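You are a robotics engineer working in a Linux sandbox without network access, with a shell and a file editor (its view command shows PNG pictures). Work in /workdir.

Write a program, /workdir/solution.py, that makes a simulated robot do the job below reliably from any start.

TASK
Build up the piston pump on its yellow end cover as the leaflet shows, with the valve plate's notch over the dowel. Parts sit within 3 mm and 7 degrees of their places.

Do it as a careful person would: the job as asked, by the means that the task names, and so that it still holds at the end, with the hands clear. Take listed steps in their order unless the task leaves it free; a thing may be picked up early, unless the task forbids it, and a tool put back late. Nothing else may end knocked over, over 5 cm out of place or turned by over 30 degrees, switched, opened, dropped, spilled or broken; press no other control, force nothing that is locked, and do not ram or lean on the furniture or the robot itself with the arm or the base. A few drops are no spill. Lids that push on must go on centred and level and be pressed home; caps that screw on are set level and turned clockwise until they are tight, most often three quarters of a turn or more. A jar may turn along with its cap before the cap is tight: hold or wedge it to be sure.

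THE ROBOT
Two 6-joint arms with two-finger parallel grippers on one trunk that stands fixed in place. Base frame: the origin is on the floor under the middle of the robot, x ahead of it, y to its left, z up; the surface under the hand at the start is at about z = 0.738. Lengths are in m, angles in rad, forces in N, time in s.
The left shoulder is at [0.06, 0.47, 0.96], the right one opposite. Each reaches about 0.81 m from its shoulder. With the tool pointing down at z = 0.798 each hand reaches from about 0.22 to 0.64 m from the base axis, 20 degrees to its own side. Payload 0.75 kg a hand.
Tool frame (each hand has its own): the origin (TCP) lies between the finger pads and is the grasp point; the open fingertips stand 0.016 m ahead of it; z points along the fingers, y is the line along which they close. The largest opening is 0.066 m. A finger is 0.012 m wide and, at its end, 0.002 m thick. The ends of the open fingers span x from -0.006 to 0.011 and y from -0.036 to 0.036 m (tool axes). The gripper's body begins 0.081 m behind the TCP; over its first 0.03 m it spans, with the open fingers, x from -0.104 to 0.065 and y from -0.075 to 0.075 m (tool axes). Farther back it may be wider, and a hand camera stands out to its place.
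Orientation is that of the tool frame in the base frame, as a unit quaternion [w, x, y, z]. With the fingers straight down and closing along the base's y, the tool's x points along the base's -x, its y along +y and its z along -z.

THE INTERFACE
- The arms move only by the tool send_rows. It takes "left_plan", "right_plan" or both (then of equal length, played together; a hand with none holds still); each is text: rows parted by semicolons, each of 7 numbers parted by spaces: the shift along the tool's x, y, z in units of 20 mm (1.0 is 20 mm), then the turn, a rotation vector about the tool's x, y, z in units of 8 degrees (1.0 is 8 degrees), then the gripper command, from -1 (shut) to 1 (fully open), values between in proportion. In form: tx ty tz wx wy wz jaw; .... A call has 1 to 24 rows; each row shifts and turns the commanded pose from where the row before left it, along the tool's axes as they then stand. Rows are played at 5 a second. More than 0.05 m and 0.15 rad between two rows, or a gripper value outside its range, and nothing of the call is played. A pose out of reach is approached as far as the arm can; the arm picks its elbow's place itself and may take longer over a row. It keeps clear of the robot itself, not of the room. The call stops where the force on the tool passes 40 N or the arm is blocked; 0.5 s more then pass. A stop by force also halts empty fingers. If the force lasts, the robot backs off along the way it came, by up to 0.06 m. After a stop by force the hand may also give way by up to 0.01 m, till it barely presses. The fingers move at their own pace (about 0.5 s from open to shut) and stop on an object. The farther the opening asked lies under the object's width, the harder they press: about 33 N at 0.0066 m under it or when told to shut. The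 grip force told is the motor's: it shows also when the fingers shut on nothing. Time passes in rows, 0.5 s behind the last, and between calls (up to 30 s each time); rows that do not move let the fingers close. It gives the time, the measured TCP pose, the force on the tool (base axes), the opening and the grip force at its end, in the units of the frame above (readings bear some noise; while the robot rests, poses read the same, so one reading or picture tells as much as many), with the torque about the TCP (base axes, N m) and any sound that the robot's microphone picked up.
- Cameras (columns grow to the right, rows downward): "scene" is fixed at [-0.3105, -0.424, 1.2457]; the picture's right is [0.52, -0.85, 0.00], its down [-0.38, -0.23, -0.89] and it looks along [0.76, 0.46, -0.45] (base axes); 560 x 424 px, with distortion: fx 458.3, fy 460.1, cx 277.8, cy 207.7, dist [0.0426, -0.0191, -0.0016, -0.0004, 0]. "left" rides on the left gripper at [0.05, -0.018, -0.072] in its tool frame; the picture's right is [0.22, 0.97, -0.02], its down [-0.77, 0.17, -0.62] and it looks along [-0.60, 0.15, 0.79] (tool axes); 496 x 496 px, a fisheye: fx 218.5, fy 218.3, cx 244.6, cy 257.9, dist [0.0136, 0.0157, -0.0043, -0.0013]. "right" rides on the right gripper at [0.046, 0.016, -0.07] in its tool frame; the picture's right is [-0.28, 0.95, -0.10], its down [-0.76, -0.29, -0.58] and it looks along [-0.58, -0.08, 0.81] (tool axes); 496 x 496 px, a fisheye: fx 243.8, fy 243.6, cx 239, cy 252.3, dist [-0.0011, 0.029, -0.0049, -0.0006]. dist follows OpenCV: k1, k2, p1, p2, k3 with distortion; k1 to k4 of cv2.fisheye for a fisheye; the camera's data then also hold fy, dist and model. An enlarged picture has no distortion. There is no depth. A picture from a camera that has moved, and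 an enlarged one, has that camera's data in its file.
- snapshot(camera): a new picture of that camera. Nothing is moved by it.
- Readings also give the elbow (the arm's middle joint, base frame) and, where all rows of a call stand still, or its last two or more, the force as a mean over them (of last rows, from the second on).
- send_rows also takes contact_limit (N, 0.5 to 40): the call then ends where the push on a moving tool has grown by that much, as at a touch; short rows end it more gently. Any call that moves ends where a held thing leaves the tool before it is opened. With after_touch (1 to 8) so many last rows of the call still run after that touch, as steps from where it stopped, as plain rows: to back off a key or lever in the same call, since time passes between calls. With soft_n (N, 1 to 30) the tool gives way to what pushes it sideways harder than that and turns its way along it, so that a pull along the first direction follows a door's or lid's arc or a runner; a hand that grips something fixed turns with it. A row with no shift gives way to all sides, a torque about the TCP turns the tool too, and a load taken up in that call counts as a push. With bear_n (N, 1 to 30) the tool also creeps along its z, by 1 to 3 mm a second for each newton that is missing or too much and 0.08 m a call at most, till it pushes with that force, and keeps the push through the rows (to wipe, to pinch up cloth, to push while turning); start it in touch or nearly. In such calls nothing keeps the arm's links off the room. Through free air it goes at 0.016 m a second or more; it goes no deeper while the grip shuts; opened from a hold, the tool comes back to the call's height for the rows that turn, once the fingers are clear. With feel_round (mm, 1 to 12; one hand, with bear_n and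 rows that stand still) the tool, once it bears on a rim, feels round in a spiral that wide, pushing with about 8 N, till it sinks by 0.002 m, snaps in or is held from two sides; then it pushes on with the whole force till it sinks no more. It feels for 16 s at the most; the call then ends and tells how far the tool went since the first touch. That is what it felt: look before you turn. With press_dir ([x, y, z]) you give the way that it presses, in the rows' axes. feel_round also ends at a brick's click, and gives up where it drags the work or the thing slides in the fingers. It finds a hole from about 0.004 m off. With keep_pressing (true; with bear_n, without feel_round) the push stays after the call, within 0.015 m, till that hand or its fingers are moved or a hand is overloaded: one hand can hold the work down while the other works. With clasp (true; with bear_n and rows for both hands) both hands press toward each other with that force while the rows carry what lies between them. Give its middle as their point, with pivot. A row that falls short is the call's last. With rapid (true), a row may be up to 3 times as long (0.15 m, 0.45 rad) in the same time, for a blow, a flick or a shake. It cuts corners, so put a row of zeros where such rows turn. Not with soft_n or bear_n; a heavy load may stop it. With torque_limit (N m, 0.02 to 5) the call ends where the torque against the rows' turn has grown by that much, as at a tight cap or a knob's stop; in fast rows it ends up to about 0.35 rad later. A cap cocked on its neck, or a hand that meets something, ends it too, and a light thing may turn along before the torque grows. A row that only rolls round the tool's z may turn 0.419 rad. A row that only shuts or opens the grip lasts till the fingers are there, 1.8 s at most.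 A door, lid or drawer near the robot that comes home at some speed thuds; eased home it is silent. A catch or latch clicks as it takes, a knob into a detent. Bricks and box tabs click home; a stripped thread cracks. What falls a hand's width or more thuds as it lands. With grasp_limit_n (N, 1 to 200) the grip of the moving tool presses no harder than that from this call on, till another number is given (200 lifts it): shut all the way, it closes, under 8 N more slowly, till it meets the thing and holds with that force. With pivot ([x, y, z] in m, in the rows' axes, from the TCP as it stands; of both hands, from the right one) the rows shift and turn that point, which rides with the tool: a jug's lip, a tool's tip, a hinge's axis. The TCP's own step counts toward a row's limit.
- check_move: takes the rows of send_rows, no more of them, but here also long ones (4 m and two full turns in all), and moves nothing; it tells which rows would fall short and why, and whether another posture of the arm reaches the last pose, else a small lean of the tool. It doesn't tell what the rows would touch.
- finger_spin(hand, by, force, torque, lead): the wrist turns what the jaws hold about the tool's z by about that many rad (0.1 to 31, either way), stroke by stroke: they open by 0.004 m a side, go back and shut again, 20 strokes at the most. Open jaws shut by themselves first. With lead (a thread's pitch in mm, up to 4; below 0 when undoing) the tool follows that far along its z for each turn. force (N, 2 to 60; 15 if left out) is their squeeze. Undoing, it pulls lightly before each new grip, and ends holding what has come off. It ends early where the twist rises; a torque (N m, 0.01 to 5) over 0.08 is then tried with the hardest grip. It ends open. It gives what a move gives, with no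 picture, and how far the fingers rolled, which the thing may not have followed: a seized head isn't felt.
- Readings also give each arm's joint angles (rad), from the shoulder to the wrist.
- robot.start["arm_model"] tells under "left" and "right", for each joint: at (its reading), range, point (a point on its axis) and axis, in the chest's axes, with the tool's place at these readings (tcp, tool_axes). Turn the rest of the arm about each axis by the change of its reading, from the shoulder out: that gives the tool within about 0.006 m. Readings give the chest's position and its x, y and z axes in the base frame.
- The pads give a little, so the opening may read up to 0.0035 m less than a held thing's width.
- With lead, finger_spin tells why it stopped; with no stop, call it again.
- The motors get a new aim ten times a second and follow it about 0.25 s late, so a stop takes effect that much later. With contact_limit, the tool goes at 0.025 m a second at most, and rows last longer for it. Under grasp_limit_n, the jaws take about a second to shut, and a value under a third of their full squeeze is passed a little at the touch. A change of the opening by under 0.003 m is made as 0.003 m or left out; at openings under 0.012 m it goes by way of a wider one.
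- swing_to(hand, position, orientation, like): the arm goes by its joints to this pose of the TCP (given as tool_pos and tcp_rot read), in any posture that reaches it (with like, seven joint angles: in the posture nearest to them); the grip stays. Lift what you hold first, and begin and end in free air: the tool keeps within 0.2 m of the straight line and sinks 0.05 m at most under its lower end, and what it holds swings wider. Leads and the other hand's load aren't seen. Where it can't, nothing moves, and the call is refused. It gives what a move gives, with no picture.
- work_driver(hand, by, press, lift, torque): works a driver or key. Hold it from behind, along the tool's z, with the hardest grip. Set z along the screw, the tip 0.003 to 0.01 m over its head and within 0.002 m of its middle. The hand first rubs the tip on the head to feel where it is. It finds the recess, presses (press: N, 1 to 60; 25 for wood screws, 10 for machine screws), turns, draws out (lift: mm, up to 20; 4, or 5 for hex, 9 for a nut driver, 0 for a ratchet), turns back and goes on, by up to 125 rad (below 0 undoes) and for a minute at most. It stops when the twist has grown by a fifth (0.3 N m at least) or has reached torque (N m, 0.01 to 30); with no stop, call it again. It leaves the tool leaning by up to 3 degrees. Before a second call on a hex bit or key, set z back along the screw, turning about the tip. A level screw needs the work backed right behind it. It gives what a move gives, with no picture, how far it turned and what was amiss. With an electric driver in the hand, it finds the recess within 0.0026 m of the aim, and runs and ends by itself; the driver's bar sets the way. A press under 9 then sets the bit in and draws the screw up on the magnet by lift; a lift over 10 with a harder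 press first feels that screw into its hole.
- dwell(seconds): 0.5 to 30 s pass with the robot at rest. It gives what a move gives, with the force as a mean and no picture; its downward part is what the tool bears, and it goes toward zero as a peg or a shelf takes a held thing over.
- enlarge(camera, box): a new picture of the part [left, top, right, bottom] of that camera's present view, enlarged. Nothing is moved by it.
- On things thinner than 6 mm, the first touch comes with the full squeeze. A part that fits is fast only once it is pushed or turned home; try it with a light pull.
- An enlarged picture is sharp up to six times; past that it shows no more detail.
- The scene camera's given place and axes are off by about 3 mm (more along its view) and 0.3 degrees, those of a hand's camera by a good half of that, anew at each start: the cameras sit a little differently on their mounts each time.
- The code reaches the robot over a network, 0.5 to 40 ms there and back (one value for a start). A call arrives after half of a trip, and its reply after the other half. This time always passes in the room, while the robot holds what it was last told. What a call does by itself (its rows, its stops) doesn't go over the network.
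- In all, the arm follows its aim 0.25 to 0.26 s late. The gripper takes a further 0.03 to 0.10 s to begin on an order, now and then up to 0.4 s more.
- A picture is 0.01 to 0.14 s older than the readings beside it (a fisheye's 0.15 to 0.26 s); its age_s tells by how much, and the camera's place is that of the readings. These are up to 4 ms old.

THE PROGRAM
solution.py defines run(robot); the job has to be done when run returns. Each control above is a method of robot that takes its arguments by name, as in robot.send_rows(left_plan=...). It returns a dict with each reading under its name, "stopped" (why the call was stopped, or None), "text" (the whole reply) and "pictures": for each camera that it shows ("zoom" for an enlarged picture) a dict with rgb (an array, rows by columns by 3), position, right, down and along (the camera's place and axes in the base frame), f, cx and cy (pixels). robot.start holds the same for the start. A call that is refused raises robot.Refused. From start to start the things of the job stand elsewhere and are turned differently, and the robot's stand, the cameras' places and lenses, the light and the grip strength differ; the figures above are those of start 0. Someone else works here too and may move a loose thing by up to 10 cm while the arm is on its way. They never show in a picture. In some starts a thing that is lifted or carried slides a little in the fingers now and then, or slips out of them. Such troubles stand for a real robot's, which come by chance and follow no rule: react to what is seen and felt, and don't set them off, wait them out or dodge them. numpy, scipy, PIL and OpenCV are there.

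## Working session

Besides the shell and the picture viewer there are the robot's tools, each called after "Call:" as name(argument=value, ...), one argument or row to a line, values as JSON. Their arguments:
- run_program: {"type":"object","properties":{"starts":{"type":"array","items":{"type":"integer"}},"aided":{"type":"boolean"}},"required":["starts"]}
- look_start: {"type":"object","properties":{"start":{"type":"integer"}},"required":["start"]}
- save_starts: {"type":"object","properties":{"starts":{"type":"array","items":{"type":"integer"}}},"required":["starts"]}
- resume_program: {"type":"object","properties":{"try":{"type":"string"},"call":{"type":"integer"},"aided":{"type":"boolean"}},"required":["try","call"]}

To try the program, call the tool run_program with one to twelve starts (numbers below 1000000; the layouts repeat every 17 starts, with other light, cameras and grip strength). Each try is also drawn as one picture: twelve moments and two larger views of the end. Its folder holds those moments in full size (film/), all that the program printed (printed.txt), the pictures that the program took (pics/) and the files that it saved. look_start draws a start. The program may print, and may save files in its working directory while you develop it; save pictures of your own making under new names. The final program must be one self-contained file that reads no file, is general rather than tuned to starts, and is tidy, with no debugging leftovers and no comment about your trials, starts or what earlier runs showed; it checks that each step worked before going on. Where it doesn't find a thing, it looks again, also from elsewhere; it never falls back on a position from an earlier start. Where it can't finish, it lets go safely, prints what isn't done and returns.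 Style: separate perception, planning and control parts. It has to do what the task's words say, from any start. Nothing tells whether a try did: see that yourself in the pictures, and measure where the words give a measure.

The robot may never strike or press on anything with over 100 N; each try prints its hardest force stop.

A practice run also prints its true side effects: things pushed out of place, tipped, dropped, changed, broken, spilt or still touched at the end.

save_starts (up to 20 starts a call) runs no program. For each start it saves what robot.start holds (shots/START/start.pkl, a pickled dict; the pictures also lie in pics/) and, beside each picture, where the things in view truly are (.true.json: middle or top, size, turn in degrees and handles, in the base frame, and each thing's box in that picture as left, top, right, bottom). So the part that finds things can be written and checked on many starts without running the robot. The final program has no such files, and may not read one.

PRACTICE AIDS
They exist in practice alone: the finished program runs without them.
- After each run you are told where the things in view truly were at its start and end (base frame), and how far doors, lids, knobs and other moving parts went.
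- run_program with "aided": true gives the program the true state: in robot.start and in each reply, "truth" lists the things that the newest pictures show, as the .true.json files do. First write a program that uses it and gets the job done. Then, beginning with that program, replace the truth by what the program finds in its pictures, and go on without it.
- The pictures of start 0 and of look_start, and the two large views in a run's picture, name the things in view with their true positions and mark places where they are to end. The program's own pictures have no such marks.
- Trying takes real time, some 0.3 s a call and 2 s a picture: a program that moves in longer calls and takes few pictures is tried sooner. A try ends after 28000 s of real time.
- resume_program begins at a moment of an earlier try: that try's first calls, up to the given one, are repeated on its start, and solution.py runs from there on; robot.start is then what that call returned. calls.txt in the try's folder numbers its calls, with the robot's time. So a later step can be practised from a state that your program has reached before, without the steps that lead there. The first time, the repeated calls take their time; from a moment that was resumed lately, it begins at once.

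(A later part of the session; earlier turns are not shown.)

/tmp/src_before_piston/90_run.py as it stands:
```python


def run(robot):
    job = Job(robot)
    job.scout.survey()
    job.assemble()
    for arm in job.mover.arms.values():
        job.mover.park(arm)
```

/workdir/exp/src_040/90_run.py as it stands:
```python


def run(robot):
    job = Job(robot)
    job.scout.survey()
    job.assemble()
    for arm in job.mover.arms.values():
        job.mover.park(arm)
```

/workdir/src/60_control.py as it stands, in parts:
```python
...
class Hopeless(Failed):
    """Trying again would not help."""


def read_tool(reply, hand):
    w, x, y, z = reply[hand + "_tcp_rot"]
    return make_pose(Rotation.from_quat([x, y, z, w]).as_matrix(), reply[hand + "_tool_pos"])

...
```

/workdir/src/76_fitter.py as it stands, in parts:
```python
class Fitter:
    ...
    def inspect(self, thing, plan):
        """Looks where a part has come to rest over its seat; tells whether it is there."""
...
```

```bash
cd /workdir && cat src/72_steady.py src/74_handler.py
```

```text
class Steady:
    """The left hand, holding the retainer down on its guide while the right one fits the pistons.

    The pistons are a friction fit in the retainer and would tip it. The same hand turns the
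    retainer from bore to bore, so that each piston goes in on the side where there is room.
    """

    PITCH = TURN / 7
    STROKE = 27 * DEG
    BACKLASH = 4 * DEG    # the barrel, which the pistons drag along, lags the retainer by this

    def __init__(self, pump, mover):
        self.pump, self.bench, self.mover = pump, pump.bench, mover
        self.arm = mover.arms["left"]
        self.heading = self.lean = None
        self.ahead = 0.0    # how far the hand is turned anticlockwise from its heading
        self.gripping = False
        self.force = 6.0

    @property
    def present(self):
        return self.heading is not None

    def _station(self):
        return Station(upright(self.pump.part(RETAINER).top), 11 * MM, FULL_OPENING, 0.03, self.bench.solids())

    def _look(self):
        if not self.bench.observe_rotor(self.arm):
            raise Failed("the retainer plate cannot be made out on the pump")

    def _turn_wanted(self):
        """How far clockwise the retainer has to go next; zero once that is not worth a stroke.

        With no piston in, its holes go over the bores; with all in, it is squared up with the cover.
        """
        retainer, count = self.pump.part(RETAINER), len(self.bench.all(PISTON, fitted=True))
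        last_place, yaw = CHAINS["right"].bearing(retainer.top) + 228 * DEG, yaw_of(retainer.pose)
        if count == 0:
            retainer.pose = upright(retainer.top, yaw + (last_place - TURN / 4 - yaw) // self.PITCH * self.PITCH)
        if count in (0, 7):
            offset = wrap(yaw - yaw_of(self.pump.part(COVER if count else BARREL).pose), self.PITCH)
            return offset if abs(offset) > 3 * DEG else 0.0
        x, y, _ = self.pump.seat(PISTON)[:3, 3] - retainer.top
        return self.STROKE if wrap(np.arctan2(y, x) - last_place) > 0 else 0.0

    def _come(self):
        station = self._station()
        grip = self.mover.planner.steadying_grip(self.arm.hand, station, self.STROKE)
        if grip is None:
            raise Hopeless("there is no room to hold the retainer plate")
        self.mover.travel(self.arm, station.grip(*grip, station.rise))
        self.heading, self.lean = grip
        self.mover.parked.add(self.arm.hand)
        self.arm.set_opening(FULL_OPENING)
        self.arm.settle()
        self._look()
        self._go(0)

    def _go(self, ahead):
        self.ahead = ahead
        self.arm.follow(straight(self.arm.tool, self._station().grip(self.heading + ahead, self.lean)), 0.8)
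        self._centre()

    def _centre(self):
        """Centres the open fingers on the retainer, and before they rise if they have slid under it."""
        goal = self._station().grip(self.heading + self.ahead, self.lean)
        point = apply(inverse(goal), self.pump.part(RETAINER).top)
        for _ in range(4):
            miss = self.arm.miss(goal, point)
            if norm(miss) > 2.8 * MM:
                caught = miss[2] < -4 * MM and abs(miss @ goal[:3, 1]) > 2 * MM
                self.arm.step(shifted(goal, caught * miss * UP), point)

    def _close(self):
        self.gripping = True
        self.arm.set_opening(2 * RETAINER.radius - 8 * MM, rows=4)
        return self.arm.tool

    def _turn(self, angle):
        self._go(max(angle, 0))
        grip, retainer = self._close(), self.pump.part(RETAINER).pose
        excess = np.sign(angle) * self.BACKLASH if self.bench.all(PISTON, fitted=True) else 0.0
        angles = [*(np.array([0, 0.15, 0.4, 0.65, 0.88, 1, 1]) * (angle + excess)), angle + excess / 2, angle]
        turned = [retainer @ upright((0, 0, 0), -each) for each in angles]
        self.ahead -= angle
        self.arm.bear([pose @ inverse(retainer) @ grip for pose in turned], min(self.force, 2.0))
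        self.bench.set_rotor(turned[-1])
        self.relax()
        self._look()

    def stand_by(self):
        """Turns the next bore into its working place, and waits with open fingers round the retainer."""
        if not self.present:
            self._come()
        for _ in range(6):
            if self.pump.to_do()[0] is PISTON and self.pump.occupant(PISTON) or not (angle := self._turn_wanted()):
                self.bench.standing_hand = hand_solids(self.arm.tool)
                return
            self._turn(angle)
        raise Failed("the retainer plate does not turn")

    def hold(self):
        """Bears down on the retainer, and less hard from then on if the fingers slide down its rim."""
        while not self.gripping:
            grip = self._close()
            self.arm.bear([grip] * 2, self.force)
            if grip[2, 3] - self.arm.tool[2, 3] > 1.5 * MM and self.force > 0:
                self.force -= 2.0
                self.relax()

    def relax(self):
        if self.gripping:
            self.arm.bear([self.arm.tool], 0.0)
            self.arm.set_opening(FULL_OPENING)
            self.gripping = False
            self._centre()

    def leave(self):
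        """Lets go and lifts the hand clear of the pump."""
        if self.present:
            self.mover.park(self.mover.arms["right"])
            self.relax()
            self.arm.lift(0.04, FINGER_END * UP, 0.02)
            self.heading, self.bench.standing_hand = None, []
            self.mover.parked.discard(self.arm.hand)


class Handler:
    """Picks parts up and puts them down."""

    def __init__(self, bench, mover):
        self.bench, self.mover, self.planner = bench, mover, mover.planner
        self.origin = None    # the station and the heading of the latest pick
        self.bad_spots = []    # where putting something down has failed

    def station(self, thing, pose=None):
        """Where and how the fingers take a thing as it lies, or would take it in another pose."""
        kind, pose = thing.kind, thing.pose if pose is None else pose
        foot = pose[2, 3] - (kind.radius if lies(pose) else kind.height)
        heights = self.bench.heights_round(thing, pose[:3, 3])
        floor = max(height for height in heights if height <= max(foot + 3 * MM, min(heights)))
        depth, play = min(kind.grip_depth, max(pose[2, 3] - floor, kind.height) - MM), 13 * MM
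        if kind.slender and lies(thing.pose):
            depth, play = PROFILES[kind].grip_depth, 7 * MM
        return Station(pose, depth, min(2 * kind.radius + play, FULL_OPENING),
                       max(max(heights) + 8 * MM - foot, kind.grip_depth + 0.012, 0.02),
                       self.bench.solids(thing), kind.mass)

    def pick(self, thing, plan):
        """Takes a thing and lifts it clear; returns the arm that holds it."""
        arm, kind = self.mover.arms[plan.hand], thing.kind
        station = self._come_over(arm, thing, plan)
        goal = station.grip(plan.pick_heading, plan.lean)
        point = apply(inverse(goal), thing.top)
        arm.approach(shifted(goal, (station.depth + 2 * MM) * UP), point, 1.6 * MM)
        if arm.lower(goal, point, 7 * MM) > 3 * MM:
            raise Failed(f"the fingers do not get round the {kind.name}")
        arm.hold = inverse(arm.tool) @ thing.pose
        arm.hold[1, 3] = 0
        self.origin = station, plan.pick_heading
        try:
            arm.set_opening(2 * kind.radius - 3 * MM, rows=5)
            arm.set_opening(0.0)
            arm.held = thing
            self.check_grip(arm)
            self._loosen(arm)
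        except Failed:
            arm.held = None
            arm.set_opening(station.opening)
            raise
        arm.lift(station.rise, arm.foot, station.rise)
        self.check_grip(arm)
        return arm

    def _come_over(self, arm, thing, plan):
        """Brings the open fingers over a thing, looking on the way whether it is still there."""
        station = self.station(thing)
        safe = max(station.rise, self.bench.calibration.table + 0.072 + station.depth - station.top[2])
        for height in sorted({safe, station.depth + 0.012}, reverse=True):
            self.mover.travel(arm, station.grip(plan.pick_heading, plan.lean, height))
            arm.set_opening(station.opening)
            arm.settle()
            if not self.bench.observe(arm, thing, 10 * MM):
                self.bench.lose(thing)
                raise Failed(f"the {thing.kind.name} is no longer where it was")
            station = self.station(thing)
        return station

    def _loosen(self, arm):
        """Makes a gripped part ready to be lifted."""
        thing, kind = arm.held, arm.held.kind
        if thing.on_pedestal and kind.hole <= WIDEST_SPIGOT:
            self._tip(arm)
        for _ in range(2):
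            if self.planner.overload(arm.hand, arm.tool, arm.load) and thing.level and not thing.on_pedestal:
                points = np.vstack([hand_points(arm.opening),
                                    apply(arm.hold, cylinder_points(kind.radius, kind.height - 5 * MM, 3))])
                solids = [s for s in self.bench.solids(thing) if s.pose[2, 3] > thing.top[2] - kind.height + 3 * MM]
                arm.bear(self.planner.drag(arm.hand, arm.tool, arm.load, points, solids), 0.0)

    def _tip(self, arm):
        """Tips a gripped plate toward the board's middle, so that the board stays down, until it gives.

        A plate that sits tight on its spigot would take the board along if it were simply lifted.
        """
        start, axis = arm.tool, upright(arm.held.top, heading_of(arm.tool))
        way = -np.sign(apply(inverse(axis), self.bench.fixtures[0].pose[:3, 3])[1])
        for first, last, rows, loose in ((0, 7, 20, 5), (7, 8, 24, 5), (8, 9, 24, 5), (9, 10, 24, 4.1)):
            arm.bear([axis @ make_pose(rot_x(way * angle * DEG)) @ inverse(axis) @ start
                      for angle in np.linspace(first, last, rows)], 4.0)
            if self.bench.observe_held(arm) and tilt_of(arm.tool @ arm.hold) > loose * DEG:
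                return
        raise Failed(f"the {arm.held.kind.name} sits tight on its spigot")

    @staticmethod
    def check_grip(arm):
        if not arm.grips:
            raise Failed(f"the {arm.held.kind.name} is not in the fingers")

    @staticmethod
    def let_go(arm, station):
        thing, pose = arm.held, arm.tool @ arm.hold
        thing.pose, thing.level, thing.mark, arm.held = pose, None, None, None
        arm.set_opening(station.opening, rows=3)
        arm.lift(max(pose[2, 3] - arm.tool[2, 3] + FINGER_END, station.depth) + 0.01, arm.hold[:3, 3])

    def spots(self, thing, side):
        """Places on the bare table with room for a thing, from that side of the robot (or its middle) outward."""
        table, *solids = self.bench.solids(thing)
        places = np.insert(self.bench.chart.open_places(0.04), 2, table.pose[2, 3], axis=1)
        room = np.min([solid.distances(places + 5 * MM * UP) for solid in solids], axis=0) - thing.kind.radius
        costs = norm(places[:, :2] - [0.37, -0.17 * side], axis=1) + 3 * np.maximum(0.08 - room, 0)
        chosen = []
        for index in np.argsort(costs)[:150]:
            if room[index] > 0.03 and all(norm(places[index] - other) > 0.055 for other in chosen + self.bad_spots):
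                chosen.append(places[index])
        return chosen[:12]

    def set_down(self, arm, station, heading, symmetry=0):
        self.bad_spots.append(station.top - arm.held.kind.height * UP)
        self.mover.travel(arm, shifted(arm.placing(station.pose, heading, symmetry), 0.035 * UP), 0.7)
        arm.settle()
        self.bench.observe_held(arm)
        goal = arm.placing(station.pose, heading, symmetry)
        arm.follow(straight(arm.tool, shifted(goal, 0.025 * UP)), 0.4)
        arm.lower(shifted(goal, -1.2 * MM * UP), arm.foot, 6 * MM, 4.0)
        self.let_go(arm, station)
        self.bad_spots.pop()

    def _best_move(self, thing, spots, poses_at, onward):
        """The plan and the station for the first spot that has a pose with a finite `onward` cost, or None."""
        here = self.station(thing)
        for spot in spots:
            options = []
            for there in (self.station(thing, pose) for pose in poses_at(spot)):
                plan = self.planner.plan(here, there, SIDE, int(thing.kind.keyed))
                if plan and np.isfinite(cost := onward(there)):
                    options.append((cost + plan.cost, plan, there))
            if options:
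                return min(options, key=lambda option: option[0])[1:]
        return None

    def next_move(self, thing, hand, onward):
        """A move to where `onward` gives a finite cost, or else one that leads up to it, or None.

        A part that lies may have to be laid down another way round before it can be stood up.
        """
        kind, yaws = thing.kind, np.arange(6) * TURN / 6
        spots = [spot for side in (SIDE[hand], 0, -SIDE[hand]) for spot in self.spots(thing, side)[:7]]

        def standing(spot):
            return [upright(spot + kind.height * UP, yaw) for yaw in (yaws if kind.keyed else yaws[:1])]

        def lying(spot):
            profile = PROFILES[kind]
            return [self.bench.bedded(profile, upright(spot, yaw)) @ profile.to_part for yaw in yaws]

        def raising(station):
            middle = station.top - kind.height / 2 * station.pose[:3, 2]
            there = self.station(thing, upright([*middle[:2], self.bench.calibration.table + kind.height]))
            plan = self.planner.plan(station, there, SIDE, 0)
            return plan.cost if plan else np.inf

        move = self._best_move(thing, spots, standing, onward)
        if move is None and kind.slender and lies(thing.pose):
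            move = (self._best_move(thing, spots, standing, lambda station: 0.0)
                    or self._best_move(thing, spots, lying, raising))
        return move

    def relocate(self, thing, hand, onward):
        """Makes a thing's next move toward a place for that hand; tells whether there is one."""
        if move := self.next_move(thing, hand, onward):
            plan, there = move
            self.planner.tried_plans.append(plan)
            self.set_down(self.pick(thing, plan), there, plan.place_heading, int(thing.kind.keyed))
        return move is not None

    def empty(self, arm):
        """Puts aside what a hand holds after a mishap, or notes that it has dropped it."""
        arm.settle()
        thing = arm.held
        thing.pose = arm.tool @ arm.hold
        if arm.opening < 3 * MM:
            arm.held = None
            self.bench.lose(thing)
            return
        rise = self.station(thing).rise
        arm.lift(rise, arm.foot, rise)
        lean = np.arctan2(arm.hold[0, 2], -arm.hold[2, 2])
        for spot in self.spots(thing, SIDE[arm.hand]):
            station = self.station(thing, upright(spot + thing.kind.height * UP))
            cost, heading = min((self.planner.station_cost(arm.hand, station, heading, lean), heading)
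                                for heading in arm.chain.bearing(spot) + Planner.SPINS)
            if np.isfinite(cost):
                self.set_down(arm, station, heading)
                return
        self.set_down(arm, *self.origin)
```

```bash
cd /workdir && cat src/76_fitter.py src/78_job.py src/90_run.py
```

```text
class Fitter:
    """Puts held parts on the pump and sees them home."""

    def __init__(self, pump, mover, steady):
        self.pump, self.bench, self.mover, self.steady = pump, pump.bench, mover, steady

    def _check_hold(self, arm):
        arm.settle()
        Handler.check_grip(arm)
        if not self.bench.observe_held(arm):
            raise Failed(f"the {arm.held.kind.name} cannot be made out in the fingers")

    def _look_at_guides(self, arm, kind):
        """Measures what a part has to be lined up with; tells whether any of it was seen."""
        seen = [self.bench.observe(arm, guide) for guide in self.pump.guides(kind)]
        if kind is PISTON:
            return self.bench.observe_rotor(arm) or self.steady.present and self.bench.observe_rotor(self.steady.arm)
        return any(seen)

    def _seated(self, arm, heading, height=0.0):
        """The tool pose in which the held part is that far over its seat."""
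        kind = arm.held.kind
        return shifted(arm.placing(self.pump.seat(kind), heading, kind.symmetry), height * UP)

    def _line_up(self, arm, heading):
        """Brings the held part over its seat, by way of a place from where the camera sees past it."""
        kind, pump = arm.held.kind, self.pump
        over = self._seated(arm, heading, pump.hover(kind) + 4 * MM)
        sight = apply(over, arm.hold[:3, 3]) - apply(over, self.bench.calibration.mount(arm.hand)[:3, 3])
        shadow = max(kind.radius + sight @ direction(heading), 0) * kind.height / -sight[2]
        aside = pump.part(COVER).top - pump.seat(kind)[:3, 3] - (0.032 + kind.radius + shadow) * direction(heading)
        self.mover.travel(arm, shifted(over, aside * [1, 1, 0]), 0.7)
        if kind is PISTON:
            self.steady.hold()
        self._check_hold(arm)
        if not self._look_at_guides(arm, kind):
            raise Failed("the pump is not where it was")
        arm.follow(straight(arm.tool, self._seated(arm, heading, pump.hover(kind))), 0.4)
        self._check_hold(arm)
        if kind is PISTON:
            self.bench.observe_rotor(arm)

    def _show_piston(self, arm, heading):
        """Holds the piston before the steadying hand's camera, as its own sees it only end on."""
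        watcher, slant = self.steady.arm, self.steady.lean + 12 * DEG
        place = watcher.camera[:3, 3] + 0.135 * (np.sin(slant) * direction(self.steady.heading) - np.cos(slant) * UP)
        self.mover.travel(arm, arm.placing(upright(place), heading, 0), 0.7)
        self._check_hold(arm)
        self.bench.observe_swing(arm, watcher)

    @staticmethod
    def _rounds(kind):
        """For each round, where a part is tried in turn, in mm outward from the shoulder and across.

        An arm that bears down slides outward. A slender part, which may hang askew, is tried all round.
        """
        middle = np.array([-0.5, 0, 0])
        ring = [middle + 2.2 * direction(sixth * TURN / 6) for sixth in (3, 1, 5, 2, 4, 0)]
        if kind is PISTON:
            return [[aim] for aim in (middle, middle, middle, *ring)]
        return 2 * [[middle, *ring] if kind is SHAFT else [(-0.7, 0, 0), (-1.2, 0.8, 0), (-1.2, -0.8, 0), (-2, 0, 0)]]

    def _enter(self, arm, heading, aim):
        """Lowers the held part onto what guides it; tells whether it went on."""
        kind = arm.held.kind
        mouth, bite = self._seated(arm, heading, self.pump.entry(kind)), (7.5 if kind is PISTON else 5.5) * MM
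        goal = shifted(mouth, rot_z(arm.chain.bearing(mouth[:3, 3])) @ aim * MM)
        arm.approach(shifted(goal, 2 * MM * UP), arm.foot, self.pump.leeway(kind))
        if (arm.lower(shifted(goal, -bite * UP), arm.foot, 4 * MM, 5.0) < 3.6 * MM
                and (kind is not VALVE or norm(arm.miss(mouth, arm.foot)[:2]) < 2.2 * MM)):
            return True
        arm.lift(0.011, arm.foot, 0.011)
        self._check_hold(arm)
        return False

    def _sink(self, arm, heading):
        """Takes an entered part down to where it is let go; a piston's tip only has to find the bore."""
        kind = arm.held.kind
        goal = self._seated(arm, heading, self.pump.release(kind))
        if kind is PISTON:
            return arm.press(goal, arm.hold[:3, 3], 12.0) < 8.9 * MM and self.bench.observe_held(arm)
        return arm.lower(goal, arm.foot, 0.013) < 5 * MM

    def insert(self, arm, heading):
        """Lines the held part up and lowers it as far as the fingers can."""
        kind = arm.held.kind
        for aims in self._rounds(kind):
            self._line_up(arm, heading)
            if any(self._enter(arm, heading, aim) for aim in aims) and self._sink(arm, heading):
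                return
            below = -arm.miss(self._seated(arm, heading, self.pump.hover(kind)), arm.foot)[2]
            arm.lift(below, arm.foot, max(below - 8 * MM, 0))
            if kind is PISTON:
                self.steady.relax()
                self._show_piston(arm, heading)
        raise Failed(f"the {kind.name} does not go in")

    def _press_piston(self, piston, plan, force):
        """Pushes a piston home with the tips of the closed fingers."""
        arm, height = self.mover.arms[plan.hand], self.pump.height_of(piston)
        spot = piston.top - height * UP - 2 * MM * direction(plan.place_heading)
        goal = shifted(grip_pose(1.5 * MM, plan.place_heading, min(plan.lean, 48 * DEG)), spot)
        point = apply(inverse(goal), spot)
        self.mover.travel(arm, shifted(goal, (height + 0.014) * UP), 0.6)
        arm.set_opening(0.0)
        self.steady.hold()
        arm.approach(shifted(goal, (height + 5 * MM) * UP), point, 2 * MM)
        arm.press(goal, point, force)
        self.steady.relax()

    def inspect(self, thing, plan):
        """Looks where a part has come to rest over its seat; tells whether it is there."""
        arm, kind, seen = self.mover.arms[plan.hand], thing.kind, False
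        seat = self.pump.seat(kind)[:3, 3]
        spin = wrap(plan.place_heading - arm.chain.bearing(seat)) * -SIDE[arm.hand]
        for back, side in ((0.05, 0.0), (0.035, 1.0), (0.035, -1.0)):
            self.mover.look_from(arm, seat - back * direction(plan.place_heading + side), 0.25, spin, 38 * DEG)
            self._look_at_guides(arm, kind)
            if self.bench.find_over(arm, thing, self.pump.seat(kind), self.pump.hover(kind) - 0.014):
                if seen or kind is PISTON or self.pump.is_home(thing):
                    return True
                seen = True
        return seen

    def finish(self, thing, plan):
        """Sees a part that rests over its seat home."""
        for force in (20.0, 20.0, 24.0, 28.0):
            if thing.kind is PISTON:
                self._press_piston(thing, plan, force)
            if not self.inspect(thing, plan):
                self.bench.lose(thing)
                raise Failed(f"the {thing.kind.name} is not to be seen on the pump")
            if self.pump.is_home(thing):
                self.pump.accept(thing)
                return
            if not self.pump.is_started(thing):
                break
        raise Failed(f"the {thing.kind.name} stays {self.pump.height_of(thing) / MM:.0f} mm over its seat")


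class Job:
    """Fits the parts one after the other, and puts things in order after a mishap."""

    TRIES = 8

    def __init__(self, robot):
        mounts = {hand: inverse(read_tool(robot.start, hand)) @ camera_pose(robot.start["pictures"][hand])
                  for hand in SIDE}
        self.calibration = Calibration(mounts)
        self.bench = Bench(self.calibration)
        self.pump = Pump(self.bench)
        self.planner = Planner(self.calibration)
        self.mover = Mover(robot, self.bench, self.planner)
        self.scout = Scout(self.bench, self.mover)
        self.steady = Steady(self.pump, self.mover)
        self.handler = Handler(self.bench, self.mover)
        self.fitter = Fitter(self.pump, self.mover, self.steady)
        self.plan = None    # how the latest part was taken to the pump

    def gather_pistons(self):
        """Moves the pistons that the right hand could hardly reach past the growing pump."""
        def onward(station):
            crowded = replace(station, solids=station.solids + self.pump.finished_solids())
            return 0.0 if self.planner.can_reach("right", crowded) else np.inf

        for piston in self.bench.all(PISTON):
            if onward(self.handler.station(piston)):
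                self.handler.relocate(piston, "right", onward)

    def choose(self, kind):
        """The part of that kind that is easiest to fit, and the way to do it; it is moved first if need be."""
        if not self.bench.all(kind, fitted=False):
            self.steady.leave()
            self.scout.survey()
        occupant = self.pump.occupant(kind)
        things = [occupant] if occupant else self.bench.all(kind, fitted=False)
        if not things:
            raise Hopeless(f"the {kind.name} cannot be found")

        def way(station):
            return self.planner.plan(station, self.pump.station(kind), ["right"] if kind is PISTON else SIDE,
                                     kind.symmetry)

        def onward(station):
            return plan.cost if (plan := way(station)) else np.inf

        for _ in range(4):
            if kind is PISTON:
                self.steady.stand_by()
            options = [(thing, plan) for thing in things
                       if not lies(thing.pose) and (plan := way(self.handler.station(thing)))]
            if options:
                return min(options, key=lambda option: option[1].cost)
            self.steady.leave()
            hand = "right" if kind is PISTON else self.mover.nearest_arm(things[0].top).hand
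            if not any(self.handler.relocate(thing, hand, onward) for thing in things):
                break
        for thing in things:
            self.bench.lose(thing)
        raise Failed(f"the {kind.name} is out of reach")

    def fit_next(self):
        kind = self.pump.to_do()[0]
        if kind is not PISTON and self.steady.present:
            self.steady.stand_by()
            self.steady.leave()
        thing = self.pump.occupant(kind)
        if thing and self.pump.is_started(thing):
            self.steady.stand_by()
        elif thing is None or not self.pump.is_home(thing):
            thing, self.plan = self.choose(kind)
            self.planner.tried_plans.append(self.plan)
            if kind is PISTON and thing is self.pump.occupant(kind):
                self.steady.hold()
            arm = self.handler.pick(thing, self.plan)
            self.fitter.insert(arm, self.plan.place_heading)
            self.handler.let_go(arm, self.pump.station(kind))
        self.fitter.finish(thing, self.plan)

    def empty_hands(self):
        for arm in self.mover.arms.values():
            if arm.held:
                if self.steady.gripping:
                    self.steady.relax()
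                    self.steady.hold()
                self.handler.empty(arm)
        self.steady.leave()

    def recover(self):
        """Empties the hands and finds out how things stand."""
        self.empty_hands()
        if self.bench.fixtures and self.pump.to_do():
            self.scout.check_cover()
            kind = self.pump.to_do()[0]
            thing = Thing(kind, self.pump.seat(kind))
            if self.plan and self.bench.lost_near(kind, thing.top):
                self.bench.things.append(thing)
                if not self.fitter.inspect(thing, self.plan):
                    self.bench.lose(thing)
            self.scout.search()

    def withdraw(self):
        self.empty_hands()
        for arm in self.mover.arms.values():
            self.mover.park(arm)

    def attempt(self, step):
        """Runs a step until it works, and recovers in between."""
        for count in range(1, self.TRIES + 1):
            try:
                if count > 1:
                    self.recover()
                step()
                self.planner.tried_plans = []
                return
            except Failed as trouble:
                if count == self.TRIES or isinstance(trouble, Hopeless):
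                    raise
                print(f"Trying again: {trouble}")

    def assemble(self):
        self.attempt(self.scout.survey)
        self.attempt(self.gather_pistons)
        while self.pump.to_do():
            self.attempt(self.fit_next)


def run(robot):
    job = Job(robot)
    try:
        job.assemble()
        print("The pump is built up.")
    except Failed as trouble:
        print(f"Stopping, as {trouble}. Not fitted: {', '.join(kind.name for kind in job.pump.to_do())}.")
    for _ in range(3):
        try:
            job.withdraw()
            return
        except Failed as trouble:
            print(f"The hands are not clear yet: {trouble}")
```

```bash
cd /workdir && python3 - <<'E'
from tools.sub import sub
import inspect
print(inspect.getsource(sub))
E
cat tools/t.sh; ls runs | tail -20; df -h /workdir | tail -1
```

```text
def sub(f,a,b,n=1):
    f=f if '/' in f else '/workdir/src/'+f
    s=open(f).read();assert a in s,(f,a);open(f,'w').write(s.replace(a,b) if n==0 else s.replace(a,b,n))

#!/bin/bash
# t.sh PATTERN [run prefix] [width]
grep -hE "$1" /workdir/runs/${2:-$(ls /workdir/runs | tail -1 | cut -c1-3)*}/trace.txt | sed -E "s#^ *([0-9]+) +[0-9]+/[0-9]+#\1#" | sed 's/\(\.[0-9]\)[0-9]* /\1 /g; s/\(\.[0-9]\)[0-9]*\]/\1]/g; s/  */ /g; s/\[ /[/g; s/ \]/]/g' | cut -c1-${3:-130}
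049_start152
050_start0
051_start5
052_start5
053_start122
053_start144
053_start151
054_start170
054_start172
054_start173
054_start174
054_start175
054_start176
054_start179
054_start180
054_start181
054_start182
054_start183
054_start184
055_start182
/dev/vda        252G   10G   72G  13% /
```

```bash
cd /workdir && python3 - <<'E'
from tools.sub import sub
sub('60_control.py','''    """Trying again would not help."""

''','''    """Trying again would not help."""


TROUBLES = (Failed, np.linalg.LinAlgError, cv2.error)

''')
sub('78_job.py','except Failed as trouble:','except TROUBLES as trouble:')
sub('90_run.py','except Failed as trouble:','except TROUBLES as trouble:',0)
E
tools/build.sh && python3 tools/lint.py; grep -n -A3 -B4 "^TROUBLES" solution.py; grep -nE "open\(|pickle|imwrite|truth|start [0-9]|trial" solution.py; python3 -c "
print([(s,s%17) for s in (188,194,195,202,203,204,206,207,208,209,210,213)])"
```

```text
2709 solution.py
undefined top self
unused ['run']
unknown attrs {'as_matrix', 'from_matrix', 'Refused', 'as_quat', 'from_quat'}
long []
1632-class Hopeless(Failed):
1633-    """Trying again would not help."""
1634-
1635-
1636:TROUBLES = (Failed, np.linalg.LinAlgError, cv2.error)
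1637-
1638-
1639-def read_tool(reply, hand):
[(188, 1), (194, 7), (195, 8), (202, 15), (203, 16), (204, 0), (206, 2), (207, 3), (208, 4), (209, 5), (210, 6), (213, 9)]
```

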